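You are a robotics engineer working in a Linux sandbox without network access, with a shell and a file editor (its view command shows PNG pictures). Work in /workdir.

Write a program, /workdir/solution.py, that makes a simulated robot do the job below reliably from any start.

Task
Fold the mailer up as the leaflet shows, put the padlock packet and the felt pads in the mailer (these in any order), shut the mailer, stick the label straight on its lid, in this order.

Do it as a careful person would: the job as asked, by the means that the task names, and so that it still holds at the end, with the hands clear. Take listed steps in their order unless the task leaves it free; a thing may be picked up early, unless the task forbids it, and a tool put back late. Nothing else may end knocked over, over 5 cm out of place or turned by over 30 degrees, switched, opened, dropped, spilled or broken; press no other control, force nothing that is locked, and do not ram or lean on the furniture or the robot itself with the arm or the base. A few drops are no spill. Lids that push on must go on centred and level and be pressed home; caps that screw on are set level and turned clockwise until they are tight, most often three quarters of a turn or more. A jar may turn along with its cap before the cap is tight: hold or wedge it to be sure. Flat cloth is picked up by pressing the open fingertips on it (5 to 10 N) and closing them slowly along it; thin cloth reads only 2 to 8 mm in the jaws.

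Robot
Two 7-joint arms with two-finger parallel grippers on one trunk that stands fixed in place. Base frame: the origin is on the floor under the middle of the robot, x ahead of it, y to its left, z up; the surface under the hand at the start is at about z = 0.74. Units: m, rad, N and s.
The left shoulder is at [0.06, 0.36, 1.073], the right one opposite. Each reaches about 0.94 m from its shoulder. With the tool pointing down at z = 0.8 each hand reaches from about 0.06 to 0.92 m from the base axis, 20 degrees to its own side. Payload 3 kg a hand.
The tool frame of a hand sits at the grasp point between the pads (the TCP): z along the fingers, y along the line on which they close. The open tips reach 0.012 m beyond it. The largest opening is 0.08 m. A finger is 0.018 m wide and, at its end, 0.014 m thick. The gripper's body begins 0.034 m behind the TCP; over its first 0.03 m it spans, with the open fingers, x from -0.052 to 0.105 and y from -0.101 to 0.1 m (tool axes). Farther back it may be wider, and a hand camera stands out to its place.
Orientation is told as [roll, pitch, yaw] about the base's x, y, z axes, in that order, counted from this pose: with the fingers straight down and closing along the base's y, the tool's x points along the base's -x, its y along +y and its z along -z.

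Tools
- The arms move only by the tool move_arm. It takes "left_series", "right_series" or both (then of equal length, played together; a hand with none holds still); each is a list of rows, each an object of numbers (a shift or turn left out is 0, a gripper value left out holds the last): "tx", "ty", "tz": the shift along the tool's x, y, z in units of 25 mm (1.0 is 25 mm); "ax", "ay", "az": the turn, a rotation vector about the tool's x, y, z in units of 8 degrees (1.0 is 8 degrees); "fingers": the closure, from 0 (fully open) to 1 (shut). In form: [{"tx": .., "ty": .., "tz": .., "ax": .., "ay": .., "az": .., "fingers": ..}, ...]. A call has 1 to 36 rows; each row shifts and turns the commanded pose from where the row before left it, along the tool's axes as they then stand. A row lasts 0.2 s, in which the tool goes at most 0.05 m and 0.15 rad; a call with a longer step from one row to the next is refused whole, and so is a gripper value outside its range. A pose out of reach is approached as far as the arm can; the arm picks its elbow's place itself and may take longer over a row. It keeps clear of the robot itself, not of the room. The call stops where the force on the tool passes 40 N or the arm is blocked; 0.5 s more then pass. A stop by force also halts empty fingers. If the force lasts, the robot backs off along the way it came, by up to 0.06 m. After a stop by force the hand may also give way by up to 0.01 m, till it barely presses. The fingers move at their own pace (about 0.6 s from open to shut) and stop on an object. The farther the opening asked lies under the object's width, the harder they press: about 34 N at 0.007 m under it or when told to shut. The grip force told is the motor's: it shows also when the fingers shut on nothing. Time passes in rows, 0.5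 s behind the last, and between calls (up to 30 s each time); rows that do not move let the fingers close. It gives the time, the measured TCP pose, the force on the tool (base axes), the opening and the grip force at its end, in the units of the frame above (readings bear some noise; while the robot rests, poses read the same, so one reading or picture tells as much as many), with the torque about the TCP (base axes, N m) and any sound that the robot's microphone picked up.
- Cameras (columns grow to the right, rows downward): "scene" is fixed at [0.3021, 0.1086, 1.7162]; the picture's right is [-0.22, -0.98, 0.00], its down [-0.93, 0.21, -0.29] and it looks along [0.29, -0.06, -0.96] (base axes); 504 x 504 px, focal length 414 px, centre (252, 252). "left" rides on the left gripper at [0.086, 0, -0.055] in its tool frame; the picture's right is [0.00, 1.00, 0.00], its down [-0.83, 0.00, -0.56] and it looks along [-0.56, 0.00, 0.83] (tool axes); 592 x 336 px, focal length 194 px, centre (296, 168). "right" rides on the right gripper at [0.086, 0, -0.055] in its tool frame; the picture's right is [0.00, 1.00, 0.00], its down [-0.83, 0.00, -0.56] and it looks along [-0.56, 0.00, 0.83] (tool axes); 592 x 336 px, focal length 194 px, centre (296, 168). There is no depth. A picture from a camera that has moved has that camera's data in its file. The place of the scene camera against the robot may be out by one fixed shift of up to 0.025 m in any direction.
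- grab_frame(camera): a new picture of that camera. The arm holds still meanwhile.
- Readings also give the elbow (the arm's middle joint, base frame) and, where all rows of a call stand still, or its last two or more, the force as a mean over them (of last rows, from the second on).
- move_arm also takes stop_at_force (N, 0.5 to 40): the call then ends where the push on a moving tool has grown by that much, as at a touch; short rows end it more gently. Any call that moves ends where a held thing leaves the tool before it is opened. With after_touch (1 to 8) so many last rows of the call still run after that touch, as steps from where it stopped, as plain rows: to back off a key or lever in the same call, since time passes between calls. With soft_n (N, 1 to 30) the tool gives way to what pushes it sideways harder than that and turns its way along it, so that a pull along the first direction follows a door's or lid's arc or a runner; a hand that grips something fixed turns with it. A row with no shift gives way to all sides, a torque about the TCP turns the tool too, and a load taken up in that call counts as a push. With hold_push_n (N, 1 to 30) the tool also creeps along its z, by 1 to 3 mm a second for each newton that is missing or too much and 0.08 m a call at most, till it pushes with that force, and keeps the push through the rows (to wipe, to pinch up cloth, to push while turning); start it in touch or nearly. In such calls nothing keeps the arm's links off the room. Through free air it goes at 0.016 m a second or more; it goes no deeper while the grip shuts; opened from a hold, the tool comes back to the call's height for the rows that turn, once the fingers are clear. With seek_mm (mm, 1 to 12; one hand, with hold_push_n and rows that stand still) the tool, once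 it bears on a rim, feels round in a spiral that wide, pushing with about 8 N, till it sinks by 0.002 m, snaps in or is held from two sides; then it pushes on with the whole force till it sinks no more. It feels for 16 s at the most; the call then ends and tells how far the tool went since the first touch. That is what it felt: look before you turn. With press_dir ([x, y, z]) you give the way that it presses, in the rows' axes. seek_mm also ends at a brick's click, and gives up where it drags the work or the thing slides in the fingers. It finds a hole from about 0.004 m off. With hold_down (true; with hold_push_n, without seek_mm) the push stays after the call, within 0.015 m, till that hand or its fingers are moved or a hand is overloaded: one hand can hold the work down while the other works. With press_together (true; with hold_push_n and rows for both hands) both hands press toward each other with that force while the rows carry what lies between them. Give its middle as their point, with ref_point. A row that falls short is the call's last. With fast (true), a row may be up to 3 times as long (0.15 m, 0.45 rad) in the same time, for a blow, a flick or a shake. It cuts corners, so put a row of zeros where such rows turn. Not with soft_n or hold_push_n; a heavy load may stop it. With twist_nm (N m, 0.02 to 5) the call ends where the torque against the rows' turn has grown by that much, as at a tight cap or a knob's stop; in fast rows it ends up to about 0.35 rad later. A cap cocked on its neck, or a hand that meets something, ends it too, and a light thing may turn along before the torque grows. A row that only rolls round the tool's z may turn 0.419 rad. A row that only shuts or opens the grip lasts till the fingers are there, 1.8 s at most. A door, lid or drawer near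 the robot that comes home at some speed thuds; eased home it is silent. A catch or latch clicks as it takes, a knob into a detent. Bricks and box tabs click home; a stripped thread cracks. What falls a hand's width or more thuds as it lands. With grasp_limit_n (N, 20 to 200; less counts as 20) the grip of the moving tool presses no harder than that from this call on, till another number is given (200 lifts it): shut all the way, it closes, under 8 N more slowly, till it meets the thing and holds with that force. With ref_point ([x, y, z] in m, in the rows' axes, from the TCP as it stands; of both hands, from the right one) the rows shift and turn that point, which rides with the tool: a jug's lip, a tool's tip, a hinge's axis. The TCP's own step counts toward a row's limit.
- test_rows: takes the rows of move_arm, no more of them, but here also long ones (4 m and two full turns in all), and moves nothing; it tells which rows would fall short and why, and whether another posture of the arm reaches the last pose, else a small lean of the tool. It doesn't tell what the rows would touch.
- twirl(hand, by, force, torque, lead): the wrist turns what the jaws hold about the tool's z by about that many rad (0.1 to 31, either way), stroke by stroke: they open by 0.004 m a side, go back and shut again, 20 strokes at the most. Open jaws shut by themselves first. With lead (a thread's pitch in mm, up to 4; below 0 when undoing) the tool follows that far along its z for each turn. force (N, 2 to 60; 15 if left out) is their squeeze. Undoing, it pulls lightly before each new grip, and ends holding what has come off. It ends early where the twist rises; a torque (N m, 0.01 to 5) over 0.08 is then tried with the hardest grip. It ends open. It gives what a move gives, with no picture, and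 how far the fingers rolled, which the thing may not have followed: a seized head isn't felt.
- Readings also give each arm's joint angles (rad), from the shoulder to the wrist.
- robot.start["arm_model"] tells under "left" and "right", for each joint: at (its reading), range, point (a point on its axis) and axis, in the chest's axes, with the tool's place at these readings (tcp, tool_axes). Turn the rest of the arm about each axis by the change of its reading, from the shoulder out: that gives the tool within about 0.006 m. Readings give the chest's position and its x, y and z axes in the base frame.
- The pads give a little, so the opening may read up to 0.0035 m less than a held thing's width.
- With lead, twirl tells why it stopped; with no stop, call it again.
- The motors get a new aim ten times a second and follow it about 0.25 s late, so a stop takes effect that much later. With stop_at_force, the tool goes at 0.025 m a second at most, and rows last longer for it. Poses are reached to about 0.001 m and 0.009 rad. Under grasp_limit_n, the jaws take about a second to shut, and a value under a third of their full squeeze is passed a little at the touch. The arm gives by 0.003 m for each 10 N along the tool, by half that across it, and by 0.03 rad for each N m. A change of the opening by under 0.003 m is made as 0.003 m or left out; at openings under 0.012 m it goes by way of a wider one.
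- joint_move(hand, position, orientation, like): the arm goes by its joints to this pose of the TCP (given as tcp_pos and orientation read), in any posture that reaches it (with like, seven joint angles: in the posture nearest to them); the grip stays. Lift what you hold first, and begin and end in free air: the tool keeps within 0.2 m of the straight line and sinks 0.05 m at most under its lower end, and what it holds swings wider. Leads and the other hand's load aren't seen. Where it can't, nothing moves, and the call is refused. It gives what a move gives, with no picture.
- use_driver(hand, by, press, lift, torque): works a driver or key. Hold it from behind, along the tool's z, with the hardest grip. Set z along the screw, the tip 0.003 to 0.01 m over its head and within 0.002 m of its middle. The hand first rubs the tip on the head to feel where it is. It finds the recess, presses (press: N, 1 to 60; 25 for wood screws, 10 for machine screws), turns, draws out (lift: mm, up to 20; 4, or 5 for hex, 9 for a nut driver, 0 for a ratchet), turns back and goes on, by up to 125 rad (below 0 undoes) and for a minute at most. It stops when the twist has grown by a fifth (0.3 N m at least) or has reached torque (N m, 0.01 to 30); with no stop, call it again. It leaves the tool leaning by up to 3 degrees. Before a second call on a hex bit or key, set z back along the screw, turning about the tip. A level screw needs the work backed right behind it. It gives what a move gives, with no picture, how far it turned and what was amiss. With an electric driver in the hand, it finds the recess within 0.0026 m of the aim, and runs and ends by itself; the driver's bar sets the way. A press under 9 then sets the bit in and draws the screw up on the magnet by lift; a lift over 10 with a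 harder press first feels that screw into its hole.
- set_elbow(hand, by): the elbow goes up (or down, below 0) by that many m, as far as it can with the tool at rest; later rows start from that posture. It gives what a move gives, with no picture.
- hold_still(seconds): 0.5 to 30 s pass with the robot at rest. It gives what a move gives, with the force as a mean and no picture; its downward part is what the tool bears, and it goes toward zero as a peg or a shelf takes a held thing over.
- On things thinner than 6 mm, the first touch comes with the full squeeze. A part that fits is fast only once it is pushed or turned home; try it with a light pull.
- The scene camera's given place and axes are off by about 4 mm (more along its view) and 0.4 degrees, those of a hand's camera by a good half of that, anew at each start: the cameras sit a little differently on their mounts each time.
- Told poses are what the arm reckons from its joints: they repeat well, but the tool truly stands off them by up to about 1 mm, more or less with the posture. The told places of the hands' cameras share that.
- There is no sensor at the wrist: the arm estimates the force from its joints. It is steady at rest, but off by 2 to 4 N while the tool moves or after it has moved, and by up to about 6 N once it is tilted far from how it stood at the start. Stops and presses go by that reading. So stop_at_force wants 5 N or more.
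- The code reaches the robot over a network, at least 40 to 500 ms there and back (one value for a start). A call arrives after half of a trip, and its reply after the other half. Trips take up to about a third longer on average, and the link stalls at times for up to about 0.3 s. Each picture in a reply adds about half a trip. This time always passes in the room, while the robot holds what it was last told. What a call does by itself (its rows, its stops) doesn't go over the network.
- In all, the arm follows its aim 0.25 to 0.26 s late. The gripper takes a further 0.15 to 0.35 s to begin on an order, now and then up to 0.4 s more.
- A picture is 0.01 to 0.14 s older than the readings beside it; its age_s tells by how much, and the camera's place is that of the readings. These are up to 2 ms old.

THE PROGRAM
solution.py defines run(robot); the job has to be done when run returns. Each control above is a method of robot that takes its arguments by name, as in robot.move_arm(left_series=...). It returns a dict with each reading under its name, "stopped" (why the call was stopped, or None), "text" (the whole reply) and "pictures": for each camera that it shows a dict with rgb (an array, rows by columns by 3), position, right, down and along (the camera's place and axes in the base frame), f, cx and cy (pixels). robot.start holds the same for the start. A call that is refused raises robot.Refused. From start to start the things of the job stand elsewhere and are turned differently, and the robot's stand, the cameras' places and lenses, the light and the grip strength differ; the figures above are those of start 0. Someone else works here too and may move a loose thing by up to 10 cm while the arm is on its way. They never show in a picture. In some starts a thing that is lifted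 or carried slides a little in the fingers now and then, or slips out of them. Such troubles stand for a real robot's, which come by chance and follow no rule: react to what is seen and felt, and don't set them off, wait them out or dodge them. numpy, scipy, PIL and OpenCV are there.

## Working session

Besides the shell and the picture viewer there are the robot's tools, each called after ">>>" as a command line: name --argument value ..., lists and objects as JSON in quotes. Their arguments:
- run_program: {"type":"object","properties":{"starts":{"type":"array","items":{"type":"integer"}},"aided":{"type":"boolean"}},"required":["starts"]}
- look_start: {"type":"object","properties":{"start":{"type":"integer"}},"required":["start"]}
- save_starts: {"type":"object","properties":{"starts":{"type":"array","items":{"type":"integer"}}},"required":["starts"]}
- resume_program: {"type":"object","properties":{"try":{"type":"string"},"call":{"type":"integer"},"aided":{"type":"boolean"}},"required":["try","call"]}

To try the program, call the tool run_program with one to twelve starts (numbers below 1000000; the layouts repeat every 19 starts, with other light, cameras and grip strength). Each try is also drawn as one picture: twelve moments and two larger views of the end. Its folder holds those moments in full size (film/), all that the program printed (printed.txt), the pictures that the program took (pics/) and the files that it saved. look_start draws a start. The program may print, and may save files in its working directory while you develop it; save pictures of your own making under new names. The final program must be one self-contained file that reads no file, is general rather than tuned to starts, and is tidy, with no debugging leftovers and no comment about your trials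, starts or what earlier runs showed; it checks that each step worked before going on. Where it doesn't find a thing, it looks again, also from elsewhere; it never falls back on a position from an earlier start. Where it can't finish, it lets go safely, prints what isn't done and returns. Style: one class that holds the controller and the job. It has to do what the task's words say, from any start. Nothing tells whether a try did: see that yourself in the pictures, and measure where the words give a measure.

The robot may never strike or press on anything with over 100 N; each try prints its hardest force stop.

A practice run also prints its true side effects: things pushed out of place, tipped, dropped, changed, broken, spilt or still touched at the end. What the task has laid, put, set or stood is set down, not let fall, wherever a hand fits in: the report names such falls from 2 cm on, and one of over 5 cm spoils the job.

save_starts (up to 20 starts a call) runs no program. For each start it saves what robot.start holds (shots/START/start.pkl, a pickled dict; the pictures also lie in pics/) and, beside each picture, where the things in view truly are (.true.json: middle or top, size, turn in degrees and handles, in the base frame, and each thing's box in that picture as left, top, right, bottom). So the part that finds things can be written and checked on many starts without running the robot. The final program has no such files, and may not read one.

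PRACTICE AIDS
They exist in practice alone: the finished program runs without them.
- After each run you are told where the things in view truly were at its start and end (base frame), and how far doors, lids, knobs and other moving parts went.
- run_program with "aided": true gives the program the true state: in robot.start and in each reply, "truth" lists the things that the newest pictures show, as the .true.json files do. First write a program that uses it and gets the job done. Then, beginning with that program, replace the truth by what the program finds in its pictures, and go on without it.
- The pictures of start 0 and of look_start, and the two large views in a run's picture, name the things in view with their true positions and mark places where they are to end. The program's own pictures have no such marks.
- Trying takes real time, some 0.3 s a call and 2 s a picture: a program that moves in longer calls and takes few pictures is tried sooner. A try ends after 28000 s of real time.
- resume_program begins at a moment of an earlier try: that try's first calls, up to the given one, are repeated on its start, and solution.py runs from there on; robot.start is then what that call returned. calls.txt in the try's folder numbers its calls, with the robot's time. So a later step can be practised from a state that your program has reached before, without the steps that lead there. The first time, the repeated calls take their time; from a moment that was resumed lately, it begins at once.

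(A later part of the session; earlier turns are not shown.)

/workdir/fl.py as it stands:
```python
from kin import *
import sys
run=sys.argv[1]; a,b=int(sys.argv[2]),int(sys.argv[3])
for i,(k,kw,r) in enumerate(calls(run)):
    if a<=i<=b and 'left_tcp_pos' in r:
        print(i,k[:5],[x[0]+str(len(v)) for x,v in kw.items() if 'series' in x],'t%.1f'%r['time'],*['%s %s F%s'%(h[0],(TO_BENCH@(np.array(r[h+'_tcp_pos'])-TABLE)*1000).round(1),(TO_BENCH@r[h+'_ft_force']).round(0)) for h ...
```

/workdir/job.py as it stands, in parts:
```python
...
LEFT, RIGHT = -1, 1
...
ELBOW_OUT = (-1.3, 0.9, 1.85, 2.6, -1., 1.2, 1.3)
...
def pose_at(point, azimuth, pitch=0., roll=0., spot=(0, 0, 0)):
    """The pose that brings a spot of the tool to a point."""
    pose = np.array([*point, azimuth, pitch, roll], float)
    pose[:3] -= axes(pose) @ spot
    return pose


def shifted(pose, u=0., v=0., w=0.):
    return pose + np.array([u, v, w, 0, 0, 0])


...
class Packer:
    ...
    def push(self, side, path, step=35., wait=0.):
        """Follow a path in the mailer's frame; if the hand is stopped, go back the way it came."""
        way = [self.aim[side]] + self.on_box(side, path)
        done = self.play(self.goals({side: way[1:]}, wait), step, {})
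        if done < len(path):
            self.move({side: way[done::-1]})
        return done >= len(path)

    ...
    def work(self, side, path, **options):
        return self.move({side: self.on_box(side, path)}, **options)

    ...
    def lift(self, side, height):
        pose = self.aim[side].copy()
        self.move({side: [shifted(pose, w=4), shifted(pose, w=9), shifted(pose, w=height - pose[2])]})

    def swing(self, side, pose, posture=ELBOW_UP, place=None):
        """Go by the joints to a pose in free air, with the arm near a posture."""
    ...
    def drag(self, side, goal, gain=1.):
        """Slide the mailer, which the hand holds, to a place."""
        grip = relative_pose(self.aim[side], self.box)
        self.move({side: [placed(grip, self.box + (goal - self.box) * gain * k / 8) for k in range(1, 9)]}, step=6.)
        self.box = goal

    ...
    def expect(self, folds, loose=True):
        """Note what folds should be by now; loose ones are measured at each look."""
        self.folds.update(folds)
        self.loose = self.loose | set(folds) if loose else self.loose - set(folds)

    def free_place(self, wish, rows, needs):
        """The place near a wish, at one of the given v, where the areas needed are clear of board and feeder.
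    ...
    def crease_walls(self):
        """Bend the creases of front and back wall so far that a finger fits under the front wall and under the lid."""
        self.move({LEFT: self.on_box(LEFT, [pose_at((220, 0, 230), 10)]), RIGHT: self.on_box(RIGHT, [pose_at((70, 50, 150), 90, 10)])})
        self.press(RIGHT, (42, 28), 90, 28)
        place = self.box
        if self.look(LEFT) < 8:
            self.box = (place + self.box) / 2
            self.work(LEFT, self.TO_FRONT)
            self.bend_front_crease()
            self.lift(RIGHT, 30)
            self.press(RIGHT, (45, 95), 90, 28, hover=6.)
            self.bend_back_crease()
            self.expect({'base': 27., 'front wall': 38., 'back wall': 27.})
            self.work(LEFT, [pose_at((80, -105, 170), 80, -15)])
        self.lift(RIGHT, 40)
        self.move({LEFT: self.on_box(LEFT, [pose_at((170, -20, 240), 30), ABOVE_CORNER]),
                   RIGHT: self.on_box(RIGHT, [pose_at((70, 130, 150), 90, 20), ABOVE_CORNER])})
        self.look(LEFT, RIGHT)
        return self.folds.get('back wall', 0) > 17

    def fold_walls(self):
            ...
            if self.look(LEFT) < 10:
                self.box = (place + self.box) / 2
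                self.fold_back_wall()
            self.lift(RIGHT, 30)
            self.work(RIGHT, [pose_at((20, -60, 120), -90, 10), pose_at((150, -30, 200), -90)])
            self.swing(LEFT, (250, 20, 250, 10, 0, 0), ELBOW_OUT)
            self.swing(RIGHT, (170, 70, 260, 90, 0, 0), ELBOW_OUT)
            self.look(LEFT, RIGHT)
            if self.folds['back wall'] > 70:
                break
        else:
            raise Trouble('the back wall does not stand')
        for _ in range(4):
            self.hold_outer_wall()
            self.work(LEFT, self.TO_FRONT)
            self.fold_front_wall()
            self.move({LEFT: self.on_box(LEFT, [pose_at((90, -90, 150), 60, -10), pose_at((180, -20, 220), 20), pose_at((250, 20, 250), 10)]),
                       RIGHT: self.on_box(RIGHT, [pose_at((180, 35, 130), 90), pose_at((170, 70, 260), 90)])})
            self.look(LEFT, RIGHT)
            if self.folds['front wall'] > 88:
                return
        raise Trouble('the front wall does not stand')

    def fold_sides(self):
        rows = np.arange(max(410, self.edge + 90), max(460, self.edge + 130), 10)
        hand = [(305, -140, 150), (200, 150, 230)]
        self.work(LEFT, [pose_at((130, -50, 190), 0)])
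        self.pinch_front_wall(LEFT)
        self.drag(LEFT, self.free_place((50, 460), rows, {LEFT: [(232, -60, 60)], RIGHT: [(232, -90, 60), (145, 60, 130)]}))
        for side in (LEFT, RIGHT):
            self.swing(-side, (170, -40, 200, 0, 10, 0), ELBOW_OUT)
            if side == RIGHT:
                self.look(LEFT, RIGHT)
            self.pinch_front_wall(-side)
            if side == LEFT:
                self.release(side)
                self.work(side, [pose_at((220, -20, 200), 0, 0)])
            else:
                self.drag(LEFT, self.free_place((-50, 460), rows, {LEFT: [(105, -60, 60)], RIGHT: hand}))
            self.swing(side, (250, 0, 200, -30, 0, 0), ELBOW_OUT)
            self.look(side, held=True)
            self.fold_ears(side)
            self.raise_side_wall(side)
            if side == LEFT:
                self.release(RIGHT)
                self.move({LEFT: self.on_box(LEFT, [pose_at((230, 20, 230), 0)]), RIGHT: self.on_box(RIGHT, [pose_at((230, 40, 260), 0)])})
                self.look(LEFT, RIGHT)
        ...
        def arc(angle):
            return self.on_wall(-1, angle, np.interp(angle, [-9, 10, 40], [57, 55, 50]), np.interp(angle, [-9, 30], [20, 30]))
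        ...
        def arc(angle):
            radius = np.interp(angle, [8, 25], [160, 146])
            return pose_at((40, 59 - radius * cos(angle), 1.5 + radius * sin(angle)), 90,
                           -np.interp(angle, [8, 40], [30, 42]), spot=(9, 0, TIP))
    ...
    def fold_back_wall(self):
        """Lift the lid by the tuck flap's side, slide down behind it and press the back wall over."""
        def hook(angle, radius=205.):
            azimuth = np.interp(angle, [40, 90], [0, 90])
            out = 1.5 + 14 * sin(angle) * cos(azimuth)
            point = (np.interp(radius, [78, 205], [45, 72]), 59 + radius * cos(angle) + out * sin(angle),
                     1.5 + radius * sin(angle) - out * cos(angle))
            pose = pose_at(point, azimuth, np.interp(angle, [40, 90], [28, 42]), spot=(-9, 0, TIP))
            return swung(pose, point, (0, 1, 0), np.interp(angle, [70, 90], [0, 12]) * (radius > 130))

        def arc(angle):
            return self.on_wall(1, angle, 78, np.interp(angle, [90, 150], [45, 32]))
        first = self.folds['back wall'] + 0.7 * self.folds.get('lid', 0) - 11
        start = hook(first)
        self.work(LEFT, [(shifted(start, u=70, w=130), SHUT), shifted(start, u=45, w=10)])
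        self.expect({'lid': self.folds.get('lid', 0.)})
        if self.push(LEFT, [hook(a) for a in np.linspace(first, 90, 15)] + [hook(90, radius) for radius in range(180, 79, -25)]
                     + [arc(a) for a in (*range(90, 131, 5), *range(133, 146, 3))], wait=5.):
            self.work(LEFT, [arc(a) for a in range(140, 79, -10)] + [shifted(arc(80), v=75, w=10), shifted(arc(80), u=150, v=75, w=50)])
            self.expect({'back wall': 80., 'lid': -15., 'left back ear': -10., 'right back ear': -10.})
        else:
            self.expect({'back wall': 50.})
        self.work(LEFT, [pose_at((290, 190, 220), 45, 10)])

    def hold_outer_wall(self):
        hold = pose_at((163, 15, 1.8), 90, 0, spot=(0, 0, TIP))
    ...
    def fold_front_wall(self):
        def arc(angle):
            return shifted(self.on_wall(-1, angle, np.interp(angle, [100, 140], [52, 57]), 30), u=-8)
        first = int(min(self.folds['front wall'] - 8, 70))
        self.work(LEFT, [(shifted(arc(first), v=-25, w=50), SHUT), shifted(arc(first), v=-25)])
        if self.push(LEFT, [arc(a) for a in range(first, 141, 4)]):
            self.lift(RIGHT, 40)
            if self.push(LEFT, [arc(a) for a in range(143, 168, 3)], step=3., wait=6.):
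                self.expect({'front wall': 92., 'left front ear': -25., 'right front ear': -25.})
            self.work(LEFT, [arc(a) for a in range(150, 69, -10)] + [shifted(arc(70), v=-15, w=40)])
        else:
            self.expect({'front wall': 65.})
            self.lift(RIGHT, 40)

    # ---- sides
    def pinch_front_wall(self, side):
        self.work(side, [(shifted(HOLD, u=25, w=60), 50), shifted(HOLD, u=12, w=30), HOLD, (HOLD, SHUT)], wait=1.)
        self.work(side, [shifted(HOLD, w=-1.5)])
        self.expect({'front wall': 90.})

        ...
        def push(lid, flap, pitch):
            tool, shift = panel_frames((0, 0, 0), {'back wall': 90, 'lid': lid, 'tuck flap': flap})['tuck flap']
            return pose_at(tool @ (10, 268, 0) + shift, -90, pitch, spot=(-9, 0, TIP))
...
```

```bash
cd /workdir && export OMP_NUM_THREADS=1 OPENBLAS_NUM_THREADS=1 && python - <<'E'
s=open('job.py').read()
s=s.replace("""                self.box = (place + self.box) / 2
                self.fold_back_wall()
            self.lift(RIGHT, 30)
            self.work(RIGHT, [pose_at((20, -60, 120), -90, 10), pose_at((150, -30, 200), -90)])
            self.swing(LEFT, (250, 20, 250, 10, 0, 0), ELBOW_OUT)
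            self.swing(RIGHT, (170, 70, 260, 90, 0, 0), ELBOW_OUT)
""","""                self.box = (place + self.box) / 2
                if self.fold_back_wall() and self.box[1] < 395:
                    self.drag(RIGHT, self.place_for_side(LEFT))
            self.lift(RIGHT, 30)
            self.work(RIGHT, [pose_at((20, -40, 120), -90, 10), pose_at((150, 0, 220), -90)])
            self.swing(RIGHT, (170, 70, 260, 90, 0, 0), ELBOW_OUT)
            self.swing(LEFT, (250, 20, 250, 10, 0, 0), ELBOW_OUT)
""")
s=s.replace("""        if self.push(LEFT, [hook(a) for a in np.linspace(first, 90, 15)] + [hook(90, radius) for radius in range(180, 79, -25)]
                     + [arc(a) for a in (*range(90, 131, 5), *range(133, 146, 3))], wait=5.):
""","""        done = self.push(LEFT, [hook(a) for a in np.linspace(first, 90, 15)] + [hook(90, radius) for radius in range(180, 79, -25)]
                         + [arc(a) for a in (*range(90, 131, 5), *range(133, 146, 3))], wait=5.)
        if done:
""")
s=s.replace("""        self.work(LEFT, [pose_at((290, 190, 220), 45, 10)])
""","""        self.work(LEFT, [pose_at((290, 190, 220), 45, 10)])
        return done
""")
s=s.replace("""        if self.push(LEFT, [arc(a) for a in range(first, 141, 4)]):
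            self.lift(RIGHT, 40)
            if self.push(LEFT, [arc(a) for a in range(143, 168, 3)], step=3., wait=6.):
                self.expect({'front wall': 92., 'left front ear': -25., 'right front ear': -25.})
            self.work(LEFT, [arc(a) for a in range(150, 69, -10)] + [shifted(arc(70), v=-15, w=40)])
        else:
            self.expect({'front wall': 65.})
            self.lift(RIGHT, 40)
""","""        if self.push(LEFT, [arc(a) for a in (*range(first, 130, 4), *range(131, 165, 3))], wait=6.):
            self.work(LEFT, [arc(a) for a in range(150, 69, -10)] + [shifted(arc(70), v=-15, w=40)])
            self.expect({'front wall': 90., 'left front ear': -20., 'right front ear': -20.})
        else:
            self.expect({'front wall': 70.})
        self.lift(RIGHT, 40)
""")
s=s.replace("""    def fold_sides(self):
        rows = np.arange(max(410, self.edge + 90), max(460, self.edge + 130), 10)
        hand = [(305, -140, 150), (200, 150, 230)]
        self.work(LEFT, [pose_at((130, -50, 190), 0)])
        self.pinch_front_wall(LEFT)
        self.drag(LEFT, self.free_place((50, 460), rows, {LEFT: [(232, -60, 60)], RIGHT: [(232, -90, 60), (145, 60, 130)]}))
""","""    def place_for_side(self, side):
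        rows = np.arange(max(410, self.edge + 90), max(460, self.edge + 130), 10)
        if side == LEFT:
            return self.free_place((50, 460), rows, {LEFT: [(232, -60, 60)], RIGHT: [(232, -90, 60), (145, 60, 130)]})
        return self.free_place((-50, 460), rows, {LEFT: [(105, -60, 60)], RIGHT: [(305, -140, 150), (200, 150, 230)]})

    def fold_sides(self):
        self.work(LEFT, [pose_at((130, -50, 190), 0)])
        self.pinch_front_wall(LEFT)
        self.drag(LEFT, self.place_for_side(LEFT))
""")
s=s.replace("""self.drag(LEFT, self.free_place((-50, 460), rows, {LEFT: [(105, -60, 60)], RIGHT: hand}))""","self.drag(LEFT, self.place_for_side(RIGHT))")
s=s.replace("if self.folds['front wall'] > 88:","if self.folds['front wall'] > 85:")
s=s.replace("if self.folds['back wall'] > 70:","if self.folds['back wall'] > 66:")
open('job.py','w').write(s)
E
timeout 300 python t3.py 8 9 12 6
```

```text
slide_to_edg:478 1 9{l:f+/board 5}
slide_to_edg:479 1 9{l:f+/board 4 l:f-/board 7}
fold_back_wa:630 4 8{arms 7 block/l7} 9{arms 7 block/l7} 12{arms 7 block/l7} 6{arms 7 block/l7}
fold_back_wa:633 1 9{SHORT 4}
hold_outer_w:642 1 6{r:cam/feeder 1}
hold_outer_w:643 1 6{r:cam/feeder 1}
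fold_front_w:655 1 6{r:cam/feeder 1}
roll_inner_w:717 4 8{arms 3 l7/body} 9{arms 3 l7/body} 12{arms 3 l7/body} 6{arms 3 l7/body}
```

```bash
cd /workdir && export OMP_NUM_THREADS=1 OPENBLAS_NUM_THREADS=1 && sed -i 's/RIGHT: \[(232, -90, 60), (145, 60, 130)\]/RIGHT: [(232, -90, 60), (190, 60, 130)]/' job.py && timeout 500 python t3.py 6 8 15 13 1 5
```

```text
fold_back_wa:630 6 6{arms 7 block/l7} 8{arms 7 block/l7} 15{arms 7 block/l7} 13{arms 7 block/l7} 1{arms 7 block/l7} 5{arms 7 block/l7}
roll_inner_w:717 6 6{arms 3 l7/body} 8{arms 3 l7/body} 15{arms 3 l7/body} 13{arms 3 l7/body} 1{arms 3 l7/body} 5{arms 3 l7/body}
```

>>> run_program --starts '[8,9,12]' --aided true

```text
start 8: the program ran to its end; ended at 112 s after 57 calls; force stops 4, the hardest at 40 N; side effects: order is still touched; picture: runs/039_start8/film.png
truly, at the start (base frame, m): mailer middle [0.366, -0.046, 0.741], turned -103.0 degrees; padlock packet middle [0.405, 0.326, 0.765], turned -123.0 degrees; mailer inside top [0.37, -0.047, 0.743], turned -103.0 degrees; felt pads middle [0.485, 0.266, 0.763], turned -132.0 degrees; address label middle [0.494, -0.343, 0.815], turned -94.0 degrees; mailer right lid wing middle [0.516, -0.195, 0.741], turned to 0.0 degrees (shut 90.0, open 0.0); label feeder middle [0.534, -0.346, 0.777], turned -94.0 degrees; mailer right back ear middle [0.425, -0.185, 0.741], turned to 0.0 degrees (shut 90.0, open 0.0); mailer lid middle [0.541, -0.088, 0.741], turned to -0.0 degrees (shut 90.0, open 0.0); order board middle [0.445, 0.296, 0.747], turned -127.0 degrees; mailer back wall middle [0.454, -0.067, 0.741], turned to -0.0 degrees (shut 90.0, open 0.0); mailer right outer wall middle [0.336, -0.173, 0.741], turned to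 -0.0 degrees (shut 90.0, open 0.0); mailer tuck flap middle [0.624, -0.107, 0.741], turned to -0.0 degrees (shut 90.0, open 0.0); mailer right wall top middle [0.328, -0.206, 0.741], turned to 0.0 degrees (shut 90.0, open 0.0); mailer right inner wall middle [0.32, -0.24, 0.741], turned to 0.0 degrees (shut 90.0, open 0.0); mailer left inner wall middle [0.412, 0.148, 0.741], turned to 0.0 degrees (shut 90.0, open 0.0)
truly, at the end (base frame, m): mailer middle [0.327, -0.042, 0.741], turned -90.0 degrees; padlock packet middle [0.405, 0.326, 0.765], turned -123.0 degrees; mailer inside top [0.331, -0.042, 0.743], turned -90.0 degrees; felt pads middle [0.485, 0.266, 0.763], turned -132.0 degrees; address label middle [0.494, -0.343, 0.815], turned -94.0 degrees; mailer front wall middle [0.244, -0.042, 0.761], turned to 38.5 degrees (shut 90.0, open 0.0); mailer back wall middle [0.396, -0.042, 0.772], turned to 71.6 degrees (shut 90.0, open 0.0); mailer right front ear middle [0.244, -0.163, 0.76], turned to 0.2 degrees (shut 90.0, open 0.0); mailer right outer wall middle [0.327, -0.172, 0.742], turned to 0.0 degrees (shut 90.0, open 0.0); mailer left front ear middle [0.245, 0.08, 0.76], turned to 0.1 degrees (shut 90.0, open 0.0); mailer left outer wall middle [0.327, 0.088, 0.742], turned to 0.4 degrees (shut 90.0, open 0.0); mailer right back ear middle [0.396, -0.163, 0.77], turned to -0.9 degrees (shut 90.0, open 0.0); mailer right wall top middle [0.327, -0.207, 0.742], turned to 0.0 degrees (shut 90.0, open 0.0); mailer left back ear middle [0.396, 0.079, 0.77], turned to -0.9 degrees (shut 90.0, open 0.0); mailer lid middle [0.436, -0.042, 0.85], turned to -13.2 degrees (shut 90.0, open 0.0); mailer left wall top middle [0.327, 0.123, 0.742], turned to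 -0.0 degrees (shut 90.0, open 0.0)
truly, parts that move: mailer right lid wing turns from 90 (shut) to 0 (open) degrees: 0 at the start, 0 to 0.3 on the way, 0.3 at the end; mailer right back ear turns from 90 (shut) to 0 (open) degrees: 0 at the start, -7.6 to 0.1 on the way, -0.9 at the end; mailer lid turns from 90 (shut) to 0 (open) degrees: -0 at the start, -31.8 to 3.4 on the way, -13.2 at the end; mailer back wall turns from 90 (shut) to 0 (open) degrees: -0 at the start, -0 to 138.5 on the way, 71.6 at the end; mailer right outer wall turns from 90 (shut) to 0 (open) degrees: -0 at the start, -0 to 1.5 on the way, 0 at the end; mailer tuck flap turns from 90 (shut) to 0 (open) degrees: -0 at the start, -0 to 0.1 on the way, 0.1 at the end; mailer right wall top turns from 90 (shut) to 0 (open) degrees: 0 at the start, 0 to 0 on the way, 0 at the end; mailer right inner wall turns from 90 (shut) to 0 (open) degrees: 0 at the start, 0 to 0 on the way, -0 at the end

start 9: the program ran to its end; ended at 399 s after 156 calls; force stops 4, the hardest at 42 N; side effects: order board was pushed out of place; order front is still touched; order right side is still touched; order right inner is still touched; picture: runs/039_start9/film.png
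truly, at the start (base frame, m): mailer middle [0.476, -0.071, 0.741], turned -58.0 degrees; padlock packet middle [0.472, 0.295, 0.765], turned -158.0 degrees; mailer inside top [0.479, -0.068, 0.743], turned -58.0 degrees; felt pads middle [0.502, 0.199, 0.763], turned -167.0 degrees; address label middle [0.54, -0.449, 0.815], turned -75.0 degrees; mailer right inner wall middle [0.582, -0.239, 0.741], turned to 0.0 degrees (shut 90.0, open 0.0); mailer right wall top middle [0.564, -0.21, 0.741], turned to 0.0 degrees (shut 90.0, open 0.0); mailer right outer wall middle [0.545, -0.18, 0.741], turned to -0.0 degrees (shut 90.0, open 0.0); mailer right front ear middle [0.465, -0.221, 0.741], turned to -0.0 degrees (shut 90.0, open 0.0); mailer left lid wing middle [0.569, 0.119, 0.741], turned to 0.0 degrees (shut 90.0, open 0.0); label feeder middle [0.579, -0.438, 0.777], turned -75.0 degrees; mailer tuck flap middle [0.7, 0.071, 0.741], turned to -0.0 degrees (shut 90.0, open 0.0); mailer right back ear middle [0.616, -0.125, 0.741], turned to 0.0 degrees (shut 90.0, open 0.0); order board middle [0.487, 0.247, 0.747], turned -162.0 degrees; mailer lid middle [0.628, 0.025, 0.741], turned to -0.0 degrees (shut 90.0, open 0.0); mailer front wall middle [0.4, -0.119, 0.741], turned to 0.0 degrees (shut 90.0, open 0.0)
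truly, at the end (base frame, m): mailer middle [0.449, 0.01, 0.742], turned -90.0 degrees; padlock packet middle [0.493, 0.404, 0.765], turned -169.0 degrees; mailer inside top [0.453, 0.01, 0.743], turned -90.0 degrees; felt pads middle [0.506, 0.307, 0.763], turned -178.0 degrees; address label middle [0.54, -0.449, 0.815], turned -75.0 degrees; mailer right inner wall middle [0.449, -0.065, 0.788], turned to 110.7 degrees (shut 90.0, open 0.0); mailer right outer wall middle [0.449, -0.089, 0.774], turned to 89.5 degrees (shut 90.0, open 0.0); mailer right wall top middle [0.449, -0.087, 0.808], turned to 28.4 degrees (shut 90.0, open 0.0); mailer right front ear middle [0.416, -0.085, 0.772], turned to 89.5 degrees (shut 90.0, open 0.0); mailer left front ear middle [0.417, 0.106, 0.772], turned to 87.2 degrees (shut 90.0, open 0.0); mailer front wall middle [0.39, 0.01, 0.773], turned to 89.9 degrees (shut 90.0, open 0.0); mailer left outer wall middle [0.45, 0.14, 0.742], turned to 0.6 degrees (shut 90.0, open 0.0); mailer left back ear middle [0.492, 0.107, 0.778], turned to 84.2 degrees (shut 90.0, open 0.0); mailer back wall middle [0.517, 0.009, 0.772], turned to 73.3 degrees (shut 90.0, open 0.0); mailer left wall top middle [0.45, 0.174, 0.742], turned to 0.8 degrees (shut 90.0, open 0.0); mailer right lid wing middle [0.555, -0.101, 0.853], turned to -0.2 degrees (shut 90.0, open 0.0)
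truly, parts that move: mailer right inner wall turns from 90 (shut) to 0 (open) degrees: 0 at the start, 0 to 110.7 on the way, 110.7 at the end; mailer right wall top turns from 90 (shut) to 0 (open) degrees: 0 at the start, 0 to 35.9 on the way, 28.4 at the end; mailer right outer wall turns from 90 (shut) to 0 (open) degrees: -0 at the start, -0 to 90.4 on the way, 89.5 at the end; mailer right front ear turns from 90 (shut) to 0 (open) degrees: -0 at the start, -58.6 to 146.2 on the way, 89.5 at the end; mailer left lid wing turns from 90 (shut) to 0 (open) degrees: 0 at the start, 0 to 0 on the way, 0 at the end; mailer tuck flap turns from 90 (shut) to 0 (open) degrees: -0 at the start, -1.3 to 14.3 on the way, 2.4 at the end; mailer right back ear turns from 90 (shut) to 0 (open) degrees: 0 at the start, -8.9 to 148.4 on the way, 89.4 at the end; mailer lid turns from 90 (shut) to 0 (open) degrees: -0 at the start, -32.3 to 3.3 on the way, -12.7 at the end

start 12: the program ran to its end; ended at 413 s after 171 calls; force stops 3, the hardest at 42 N; side effects: order front is still touched; picture: runs/039_start12/film.png
truly, at the start (base frame, m): mailer middle [0.459, -0.032, 0.741], turned -75.0 degrees; padlock packet middle [0.526, 0.414, 0.765], turned -158.0 degrees; mailer inside top [0.463, -0.031, 0.743], turned -75.0 degrees; felt pads middle [0.557, 0.319, 0.763], turned -167.0 degrees; address label middle [0.538, -0.323, 0.815], turned -119.0 degrees; order board middle [0.541, 0.366, 0.747], turned -162.0 degrees; mailer left inner wall middle [0.406, 0.16, 0.741], turned to 0.0 degrees (shut 90.0, open 0.0); label feeder middle [0.573, -0.342, 0.777], turned -119.0 degrees; mailer left wall top middle [0.415, 0.127, 0.741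], turned to 0.0 degrees (shut 90.0, open 0.0); mailer right inner wall middle [0.512, -0.224, 0.741], turned to 0.0 degrees (shut 90.0, open 0.0); mailer right wall top middle [0.503, -0.191, 0.741], turned to 0.0 degrees (shut 90.0, open 0.0); mailer left back ear middle [0.513, 0.108, 0.741], turned to 0.0 degrees (shut 90.0, open 0.0); mailer left outer wall middle [0.424, 0.093, 0.741], turned to -0.0 degrees (shut 90.0, open 0.0); mailer right back ear middle [0.577, -0.125, 0.741], turned to 0.0 degrees (shut 90.0, open 0.0); mailer right outer wall middle [0.493, -0.157, 0.741], turned to -0.0 degrees (shut 90.0, open 0.0); mailer right lid wing middle [0.662, -0.091, 0.741], turned to 0.0 degrees (shut 90.0, open 0.0)
truly, at the end (base frame, m): mailer middle [0.453, 0.071, 0.742], turned -90.0 degrees; padlock packet middle [0.528, 0.416, 0.765], turned -157.0 degrees; mailer inside top [0.457, 0.071, 0.743], turned -90.0 degrees; felt pads middle [0.561, 0.322, 0.763], turned -166.0 degrees; address label middle [0.538, -0.323, 0.815], turned -119.0 degrees; mailer left front ear middle [0.419, 0.172, 0.772], turned to 77.0 degrees (shut 90.0, open 0.0); mailer front wall middle [0.393, 0.071, 0.773], turned to 89.9 degrees (shut 90.0, open 0.0); mailer left outer wall middle [0.452, 0.201, 0.742], turned to 0.5 degrees (shut 90.0, open 0.0); mailer left back ear middle [0.493, 0.169, 0.777], turned to 85.0 degrees (shut 90.0, open 0.0); mailer left wall top middle [0.452, 0.236, 0.742], turned to 5.6 degrees (shut 90.0, open 0.0); mailer right inner wall middle [0.453, -0.037, 0.809], turned to 72.2 degrees (shut 90.0, open 0.0); mailer back wall middle [0.519, 0.072, 0.772], turned to 75.7 degrees (shut 90.0, open 0.0); mailer right wall top middle [0.453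, -0.066, 0.795], turned to 35.8 degrees (shut 90.0, open 0.0); mailer left inner wall middle [0.452, 0.27, 0.746], turned to 0.6 degrees (shut 90.0, open 0.0); mailer right lid wing middle [0.554, -0.039, 0.854], turned to 0.2 degrees (shut 90.0, open 0.0); mailer right front ear middle [0.42, -0.024, 0.772], turned to 88.3 degrees (shut 90.0, open 0.0)
truly, parts that move: mailer left inner wall turns from 90 (shut) to 0 (open) degrees: 0 at the start, -1.1 to 13.6 on the way, 0.6 at the end; mailer left wall top turns from 90 (shut) to 0 (open) degrees: 0 at the start, 0 to 14.2 on the way, 5.6 at the end; mailer right inner wall turns from 90 (shut) to 0 (open) degrees: 0 at the start, 0 to 122.1 on the way, 72.2 at the end; mailer right wall top turns from 90 (shut) to 0 (open) degrees: 0 at the start, 0 to 70.2 on the way, 35.8 at the end; mailer left back ear turns from 90 (shut) to 0 (open) degrees: 0 at the start, -7.8 to 148.8 on the way, 85 at the end; mailer left outer wall turns from 90 (shut) to 0 (open) degrees: -0 at the start, -0 to 8.9 on the way, 0.5 at the end; mailer right back ear turns from 90 (shut) to 0 (open) degrees: 0 at the start, -7.8 to 146.3 on the way, 83.9 at the end; mailer right outer wall turns from 90 (shut) to 0 (open) degrees: -0 at the start, -0 to 90.5 on the way, 51.7 at the end
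```

```bash
cd /workdir && ./logs 039 300 | grep -v "look@4[79]\|slide_to_edge\|crease_walls\|look@503"
```

```text
#### /workdir/runs/039_start12
edge 308.0
   look@519 moved 1 box [ 35. 411.  -1.] err [-1.6  1.8  0.1] BW:28 FW:39 | BW=27 FW=39 box[2 -2 1|-0] t0
== fold_back_wall -> True BW=75 LID=-13 FW=39 box[1 -3 1|1] t0: call 49, t=113
   look@527 moved 3 box [ 35. 407.  -0.] err [-1.6 -0.9 -0.3] BW:77 FW:39 LID:-16 | ~BW=75 LID=-13 ~FW=39 box[2 1 1|0] t0
== fold_front_wall rFE=-29 BW=75 ~LID=-13 FW=91 lFE=-29 box[1 4 1|-1] t0: call 63, t=154
   look@538 moved 4 box [ 34. 411.  -1.] err [-2.1 -0.3  0. ] BW:75 FW:92 LID:-6 | ~rFE=-29 ~BW=75 LID=-13 ~FW=91 ~lFE=-29 box[2 0 1|-0] t0
== fold_walls ~rFE=-29 ~BW=75 LID=-13 ~FW=91 ~lFE=-29 box[2 0 1|-0] t0: call 66, t=158
== pinch_front_wall rFE=-29 BW=74 LID=-13 FW=90 lFE=-29 box[1 2 2|-0] t0: call 69, t=166
== pinch_front_wall rFE=-29 BW=71 ~LID=-13 FW=90 lFE=-29 box[2 1 1|0] t0: call 73, t=177
   look@564 moved 1 box [ 51. 450.   0.] err [-0.1  0.   0. ] BW:71 FW:93 LID:0 | rFE=-29 BW=71 LID=-13 FW=90 lFE=-29 box[0 0 2|0] t0
== fold_ears lBE=85 rFE=-29 BW=68 ~LID=-13 FW=90 lFE=85 box[0 0 1|0] t0: call 86, t=216
== raise_side_wall lWT=3 lBE=85 rFE=-29 BW=67 ~LID=-13 FW=90 lFE=85 box[1 0 1|0] t0: call 91, t=231
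   look@570 moved 4 box [ 52. 447.   1.] err [ 0.1 -3.   0.7] BW:51 FW:92 lIW:44 lOW:30 lWT:25 LID:9 | lWT=3 lBE=85 ~rFE=-29 ~BW=67 ~LID=-13 ~FW=90 lFE=85 box[-0 3 1|-1] t0
== pinch_flap lWT=4 lBE=85 ~rFE=-29 BW=67 LID=-10 ~FW=90 lFE=85 TF=15 box[3 5 4|0] t3: call 96, t=243
== stand_lid lWT=4 lBE=85 ~rFE=-29 BW=92 LID=-9 FW=90 ~lFE=85 TF=4 box[2 9 1|0] t0: call 97, t=247
   look@573 moved 79 box [-26. 448.  -5.] err [-80.5  -7.8  -5.8] BW:184 FW:102 lIW:52 lOW:28 lWT:29 LID:-96 TF:3 | lWT=4 lBE=85 ~rFE=-29 BW=92 LID=-9 FW=90 ~lFE=85 TF=4 box[80 15 1|6] t0
== roll_inner_wall -> False lWT=4 lBE=85 ~rFE=-29 BW=92 LID=-10 FW=91 lFE=77 TF=4 box[80 14 1|6] t0: call 118, t=288
   look@556 moved 84 box [ 56. 454.  -0.] err [ 1.4  0.4 -0. ] LID:-90 TF:3 | lWT=4 lBE=85 rFE=-29 ~BW=76 LID=-12 ~FW=91 lFE=77 box[-1 -0 1|0] t0
== pinch_front_wall lWT=4 lBE=85 rFE=-29 BW=74 LID=-12 FW=90 lFE=77 box[-1 2 2|0] t0: call 126, t=304
   look@564 moved 0 box [-70. 450.   0.] err [-0.4 -1.   0. ] FW:93 LID:-67 TF:2 | lWT=4 lBE=85 rFE=-29 BW=72 LID=-12 FW=91 lFE=77 box[0 1 2|0] t0
== fold_ears lWT=4 lBE=85 rBE=84 rFE=88 BW=71 ~LID=-12 FW=90 lFE=77 box[-1 1 1|0] t0: call 138, t=344
== raise_side_wall lWT=5 rIW=41 rWT=27 lBE=85 rBE=84 rOW=50 rFE=88 BW=70 ~LID=-12 FW=90 lFE=77 box[-1 1 1|0] t0: call 143, t=360
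374.8 roll_inner_w:721 R[84 -10 48] F[-2 -0 6] g43.0/25N {f+/rIW 0, f-/rOW 0, f-/rWT 0, f-/rIW 2} ARMS 3 l7/body STOP row 6 (right hand): the force on the tool passed its limit at 42 N (t
        lWT=5 rIW=109 rWT=26 lBE=85 rBE=89 rOW=90 rFE=90 BW=72 ~LID=-12 FW=90 lFE=77 box[5 0 2|-1] t0
378.5 roll_inner_w:721 R[83 -9 46] F[-2 -0 5] g41.4/25N {f+/rIW 0, f-/rOW 0, f-/rWT 0, f-/rIW 2} ARMS 4 l7/body STOP row 9 (right hand): the force on the tool passed its limit at 41 N (t
        lWT=5 rIW=110 rWT=28 lBE=85 rBE=89 rOW=89 rFE=90 BW=73 ~LID=-12 FW=90 lFE=77 box[3 1 2|-1] t0
382.4 roll_inner_w:721 R[84 -9 42] F[-3 0 7] g36.8/26N {f+/rIW 0, f-/rFE 2, f-/rOW 0, f-/rWT 0, f-/rIW 2} ARMS 7 l7/body STOP row 11 (right hand): the force on the tool passed its limit at 40 N (
        lWT=5 rIW=112 rWT=33 lBE=85 rBE=89 rOW=90 rFE=90 BW=74 ~LID=-12 FW=90 lFE=77 box[2 1 2|0] t0
385.9 roll_inner_w:721 R[88 -8 35] e[-7 -0 12|0] F[-15 -0 34] g28.1/25N {body/rWT 1, body/rIW 0, f+/rIW 0, f-/rFE 2, f-/rOW 0, f-/rWT 0, f-/rIW 2}
        lWT=5 rIW=118 rWT=40 lBE=85 rBE=90 rOW=90 rFE=90 BW=76 ~LID=-12 FW=90 lFE=77 box[1 1 1|0] t0
392.9 roll_inner_w:721 R[92 -8 35] e[-1 -0 12|1] F[2 -2 34] g18.6/23N {body/rWT 1, body/rIW 0, f+/rIW 0, f-/rFE 2, f-/rOW 0, f-/rWT 0, f-/rIW 2}
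        lWT=5 rIW=122 rWT=47 lBE=85 rBE=90 rOW=90 rFE=90 BW=80 ~LID=-12 FW=90 lFE=77 box[1 1 1|0] t0
== roll_inner_wall -> False lWT=6 rIW=72 rWT=36 lBE=85 rBE=84 rOW=52 rFE=88 ~BW=82 ~LID=-12 FW=90 lFE=77 box[-1 2 2|0] t0: call 169, t=411
== fold_sides lWT=6 rIW=72 rWT=36 lBE=85 ~rBE=84 ~rOW=52 rFE=88 BW=76 ~LID=-12 FW=90 lFE=77 box[-1 3 2|0] t0: call 170, t=412
   () lWT=6 rIW=72 rWT=36 lBE=85 ~rBE=84 ~rOW=52 rFE=88 BW=76 ~LID=-12 FW=90 lFE=77 box[-1 3 2|0] t0
#### /workdir/runs/039_start8
edge 210.0
 37.3 bend_front_c:593 L[-44 -140 18] | left hand out of reach, : row 8 (row 8: the arm would meet the robot's body; short by 0.019 m and 0.0 rad)
         box[0 0 1|-0] t0
   look@519 moved 2 box [ 37. 310.  -1.] err [-1.2  0.6  0.1] BW:27 FW:41 | BW=27 FW=39 box[1 -1 1|-0] t0
== fold_back_wall -> True LID=-13 BW=75 FW=39 box[0 -2 1|1] t0: call 49, t=104
105.5 drag:398 R[12 -32 17] {f+/base 0, f-/base 0} STOP row 3 (right hand): the force on the tool passed its limit at 40 N (t
        LID=-13 BW=74 FW=39 box[1 1 1|1] t0
107.5 drag:398 R[11 -29 17] {f+/base 0, f-/base 0} STOP row 3 (right hand): the force on the tool passed its limit at 40 N (t
        LID=-13 BW=73 FW=39 box[1 5 1|1] t0
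109.4 drag:398 R[11 -27 17] {f+/base 0, f-/base 0} STOP row 3 (right hand): the force on the tool passed its limit at 40 N (t
        LID=-13 BW=73 FW=39 box[2 7 1|1] t0
111.7 drag:398 R[15 -15 17] {f+/base 0, f-/base 0} STOP row 5 (right hand): the force on the tool passed its limit at 40 N (t
        LID=-13 BW=72 FW=38 box[4 17 1|1] t0
EXC Trouble('the arm is held up') [('f', 7), ('wrap', 82), ('fold_walls', 522), ('drag', 398), ('move', 347)]
   (exc) LID=-13 BW=72 FW=38 box[4 17 1|1] t0
#### /workdir/runs/039_start9
edge 308.0
   look@519 moved 0 box [120. 410.  -1.] err [0.9 0.9 0.3] BW:25 FW:38 | FW=40 BW=25 box[-1 -1 1|-0] t0
111.5 fold_back_wa:633 L[-46 159 90] | left hand out of reach, : row 10 (row 10: the arm is stretched; short by 0.005 m and 0.0 rad)
        LID=-13 FW=40 BW=76 box[-2 -3 1|1] t0
== fold_back_wall -> True LID=-13 FW=40 BW=76 box[-2 -3 1|1] t0: call 50, t=117
   look@527 moved 42 box [ 93. 380.   5.] err [ 0.6 -0.5  0.5] BW:77 FW:38 LID:-15 | LID=-13 ~FW=40 ~BW=76 box[-1 1 1|-1] t0
== fold_front_wall rFE=-28 ~LID=-13 FW=91 BW=75 lFE=-29 box[-1 3 2|-1] t0: call 64, t=159
   look@538 moved 3 box [ 92. 383.   4.] err [ 0.9  0.5 -0.3] BW:77 FW:90 LID:-16 | ~rFE=-28 LID=-13 ~FW=91 ~BW=75 lFE=-29 box[-1 -0 2|0] t0
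== fold_walls ~rFE=-28 LID=-13 ~FW=91 ~BW=75 lFE=-29 box[-1 -0 2|0] t0: call 67, t=163
== pinch_front_wall rFE=-28 LID=-13 FW=90 BW=74 lFE=-29 box[-1 1 1|0] t0: call 70, t=171
== pinch_front_wall rFE=-28 ~LID=-13 FW=90 BW=71 lFE=-29 box[0 0 1|0] t0: call 74, t=183
   look@564 moved 1 box [121. 450.   0.] err [0.8 0.  0. ] BW:71 FW:92 LID:-14 | rFE=-28 LID=-13 FW=90 BW=71 lFE=-29 box[-1 0 1|0] t0
== fold_ears rFE=-28 ~LID=-13 FW=90 BW=69 lBE=84 lFE=88 box[-1 0 1|0] t0: call 87, t=223
== raise_side_wall rFE=-28 ~LID=-13 FW=90 BW=68 lBE=84 lFE=88 box[-1 -1 2|0] t0: call 92, t=240
   look@570 moved 2 box [122. 451.  -1.] err [ 1.2  1.6 -0.9] BW:69 FW:89 lIW:42 lOW:66 lWT:28 LID:-13 | ~rFE=-28 ~LID=-13 ~FW=90 ~BW=68 lBE=84 lFE=88 box[-1 -2 1|1] t0
== pinch_flap ~rFE=-28 TF=14 LID=-11 ~FW=90 BW=68 lBE=84 lFE=87 box[-2 0 4|1] t2: call 97, t=252
== stand_lid ~rFE=-28 TF=7 LID=-11 FW=90 BW=91 lBE=84 ~lFE=87 box[-4 0 2|-0] t0: call 98, t=256
   look@573 moved 119 box [  4. 456.  -8.] err [-114.2    4.5   -7.4] BW:162 FW:98 lIW:78 lOW:63 lWT:34 LID:-85 TF:12 | ~rFE=-28 TF=7 LID=-11 FW=90 BW=91 lBE=84 ~lFE=87 box[114 12 2|7] t0
== roll_inner_wall -> False ~rFE=-28 TF=7 LID=-13 ~FW=90 BW=92 lBE=84 lFE=87 box[114 12 1|7] t0: call 119, t=296
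   look@556 moved 119 box [122. 451.  -2.] err [ 2.3  0.7 -0.2] LID:-167 TF:17 | rFE=-28 TF=2 LID=-12 ~FW=90 ~BW=76 ~lBE=84 lFE=87 box[-2 -1 1|0] t0
== pinch_front_wall rFE=-28 ~TF=2 LID=-12 FW=90 BW=75 lBE=84 lFE=87 box[-2 -1 2|0] t0: call 127, t=314
   look@564 moved 1 box [ -9. 450.   0.] err [2. 2. 1.] FW:89 LID:-175 TF:17 | rFE=-28 ~TF=2 LID=-12 FW=90 BW=73 lBE=84 lFE=87 box[-2 -2 2|-1] t0
== fold_ears rFE=84 ~TF=2 rBE=85 ~LID=-13 FW=90 BW=70 lBE=84 lFE=87 box[-4 -1 2|0] t0: call 139, t=357
== raise_side_wall rIW=44 rWT=26 rOW=49 rFE=86 ~TF=2 rBE=85 ~LID=-13 FW=90 BW=69 lBE=84 lFE=87 box[-5 0 2|0] t0: call 144, t=373
385.7 roll_inner_w:720 R[81 -10 51] e[-13 -2 12|3] F[-28 -3 24] g43.2/26N {f+/rIW 0, f-/rOW 0, f-/rWT 0} ARMS 1 l7/body
        rIW=110 rWT=22 rOW=90 rFE=90 ~TF=2 rBE=89 ~LID=-13 FW=89 BW=70 lBE=84 lFE=87 box[2 -1 1|-1] t0
387.0 roll_inner_w:721 R[80 -9 52] F[-3 0 4] g43.2/25N {f+/rIW 0, f-/rOW 0, f-/rWT 0, f-/rIW 2} ARMS 2 l7/body STOP row 3 (right hand): the force on the tool passed its limit at 42 N (t
        rIW=108 rWT=23 rOW=90 rFE=90 ~TF=2 rBE=90 ~LID=-13 FW=90 BW=70 lBE=84 lFE=87 box[2 -1 2|-1] t0
390.7 roll_inner_w:721 R[79 -10 51] F[-1 1 6] g42.6/23N {f+/rIW 0, f-/rOW 0, f-/rWT 0} ARMS 2 l7/body STOP row 9 (right hand): the force on the tool passed its limit at 40 N (t
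        rIW=109 rWT=23 rOW=90 rFE=90 ~TF=2 rBE=90 ~LID=-13 FW=90 BW=71 lBE=84 lFE=87 box[0 -1 2|-1] t0
394.3 roll_inner_w:721 R[79 -9 50] F[-2 -0 6] g40.9/25N {f+/rIW 0, f-/rFE 2, f-/rOW 0, f-/rWT 0, f-/rIW 2} ARMS 2 l7/body STOP row 10 (right hand): the force on the tool passed its limit at 42 N (
        rIW=109 rWT=25 rOW=90 rFE=90 ~TF=2 rBE=89 ~LID=-13 FW=90 BW=72 lBE=84 lFE=87 box[0 -1 2|0] t0
398.1 roll_inner_w:721 R[80 -8 47] F[-3 1 5] g38.6/24N {f+/rIW 0, f-/rOW 0, f-/rWT 0} ARMS 4 l7/body STOP row 10 (right hand): the force on the tool passed its limit at 40 N (
        rIW=110 rWT=28 rOW=90 rFE=90 ~TF=2 rBE=89 ~LID=-13 FW=90 BW=73 lBE=84 lFE=87 box[-1 -1 2|0] t0
EXC Trouble('the arm is held up') [('f', 8), ('wrap', 82), ('fold_sides', 574), ('wrap', 82), ('roll_inner_wall', 721), ('work', 363), ('move', 347)]
   (exc) rIW=111 rWT=28 rOW=90 rFE=90 ~TF=2 rBE=89 ~LID=-13 FW=90 BW=73 lBE=84 lFE=87 box[-1 -1 2|0] t0
```

```bash
cd /workdir && python fl.py 039_start9 50 54; python fl.py 039_start9 86 92;  python fl.py 039_start9 139 144; ls runs/039_start9 runs/039_start9/film | head -60; grep -n "def calls" -A8 kin.py
```

```text
50 move_ ['l8'] t116.7 l [-167.   604.6  220. ] F[ 1. -1.  1.] r [129.6 373.3  17.5] F[ 1. -4. 21.] 
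51 move_ ['r3'] t118.0 l [-165.8  604.5  219.9] F[ 0. -1.  1.] r [129.4 374.3  29.9] F[-0. -1.  1.] 
52 move_ ['r8'] t120.4 l [-166.2  604.6  219.7] F[ 0. -1.  0.] r [270.7 408.  219.9] F[ 0. -1. -1.] 
53 joint [] t125.1 l [-165.9  604.5  219.8] F[ 2. -2. -1.] r [291.2 477.6 260.5] F[ 1.  0. -0.] 
54 joint [] t128.8 l [-129.5  432.6  249.5] F[ 1. -2. -1.] r [291.  477.7 260.4] F[ 1.  0. -0.] 
86 move_ ['l34'] t220.8 l [  6.2 422.2  47.8] F[-3. -0.  1.] r [184.2 390.8  52.9] F[ 1. -2.  5.] 
87 move_ ['l6'] t222.8 l [-50.7 429.3  97.7] F[-0. -1. -2.] r [184.  390.8  52.9] F[ 0. -1.  4.] 
88 move_ ['r15', 'l15'] t227.3 l [-148.9  414.9  110. ] F[ 3. -1. -0.] r [193.2 390.6  58.7] F[-2. -0.  3.] 
89 move_ ['l5'] t229.1 l [-96.1 414.8  60.7] F[-0. -2. -1.] r [192.8 390.3  57.7] F[-0. -1.  2.] 
90 move_ ['r4', 'l4'] t230.8 l [-72.3 414.8  93.5] F[-1. -2. -1.] r [184.1 390.1  52.8] F[-1. -1.  5.] 
91 move_ ['l31'] t237.8 l [ 61.7 414.8  70.2] F[ 0. -2.  2.] r [184.1 390.   52.8] F[-2. -1.  5.] 
92 move_ ['l6'] t239.8 l [-20.9 414.1 137.1] F[ 2. -1. -0.] r [184.3 389.9  52.8] F[-1. -1.  4.] 
139 move_ ['r6'] t356.9 l [-74.3 390.8  52.8] F[ 2. -1.  1.] r [162.9 430.1  97.6] F[-1. -0.  1.] 
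140 move_ ['l15', 'r15'] t360.6 l [-83. 391.  59.] F[ 1. -0.  0.] r [260.8 415.3 109.8] F[-1. -0.  1.] 
141 move_ ['r5'] t362.4 l [-84.2 390.8  59.3] F[-3. -2. -1.] r [208.2 414.9  60.6] F[ 1. -1.  2.] 
142 move_ ['l4', 'r4'] t363.9 l [-75.1 391.2  52.9] F[-0. -2.  3.] r [184.5 415.1  93.3] F[-1. -1.  1.] 
143 move_ ['r31'] t370.9 l [-75.2 391.   52.7] F[-2. -2.  2.] r [ 50.2 415.6  72.6] F[-1. -1.  9.] 
144 move_ ['r6'] t372.9 l [-75.  391.1  52.8] F[ 0. -1.  0.] r [133.1 415.2 137.1] F[-2. -1.  1.] 
runs/039_start9:
calls.pkl
calls.txt
film
film.png
log.txt
p01_left_L6.pkl
p01_left_L6.png
p02_right_L6.pkl
p02_right_L6.png
p03_left_L6.pkl
p03_left_L6.png
p04_right_L6.pkl
p04_right_L6.png
p05_left_L148.pkl
p05_left_L148.png
p06_right_L148.pkl
p06_right_L148.png
p07_left_L148.pkl
p07_left_L148.png
p08_right_L148.pkl
p08_right_L148.png
p09_left_L148.pkl
p09_left_L148.png
p10_left_L148.pkl
p10_left_L148.png
p11_right_L148.pkl
p11_right_L148.png
p12_left_L148.pkl
p12_left_L148.png
p13_left_L148.pkl
p13_left_L148.png
p14_right_L148.pkl
p14_right_L148.png
p15_left_L148.pkl
p15_left_L148.png
p16_right_L148.pkl
p16_right_L148.png
p17_left_L148.pkl
p17_left_L148.png
p18_left_L148.pkl
p18_left_L148.png
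p19_right_L148.pkl
p19_right_L148.png
p20_left_L148.pkl
p20_left_L148.png
p21_left_L148.pkl
p21_left_L148.png
p22_right_L148.pkl
p22_right_L148.png
p23_right_L148.pkl
p23_right_L148.png
p24_scene_exc.pkl
p24_scene_exc.png
pics
printed.txt
solution.py
state_119.pkl
state_127.pkl
state_139.pkl
35:def calls(run):
36-    f=open('/workdir/runs/%s/calls.pkl'%run,'rb'); out=[]
37-    while True:
38-        try: out.append(pickle.load(f))
39-        except EOFError: return out
40-def manifold(h,pose,q0):
41-    x,T=target(pose); r=np.array(MODEL[h]['range']); out=[]
42-    big=dict(MODEL[h]); keep=MODEL[h]['range']; MODEL[h]['range']=[[-9,9]]*7
43-    q,e=ik(h,q0,x,T,it=200); last=None
```

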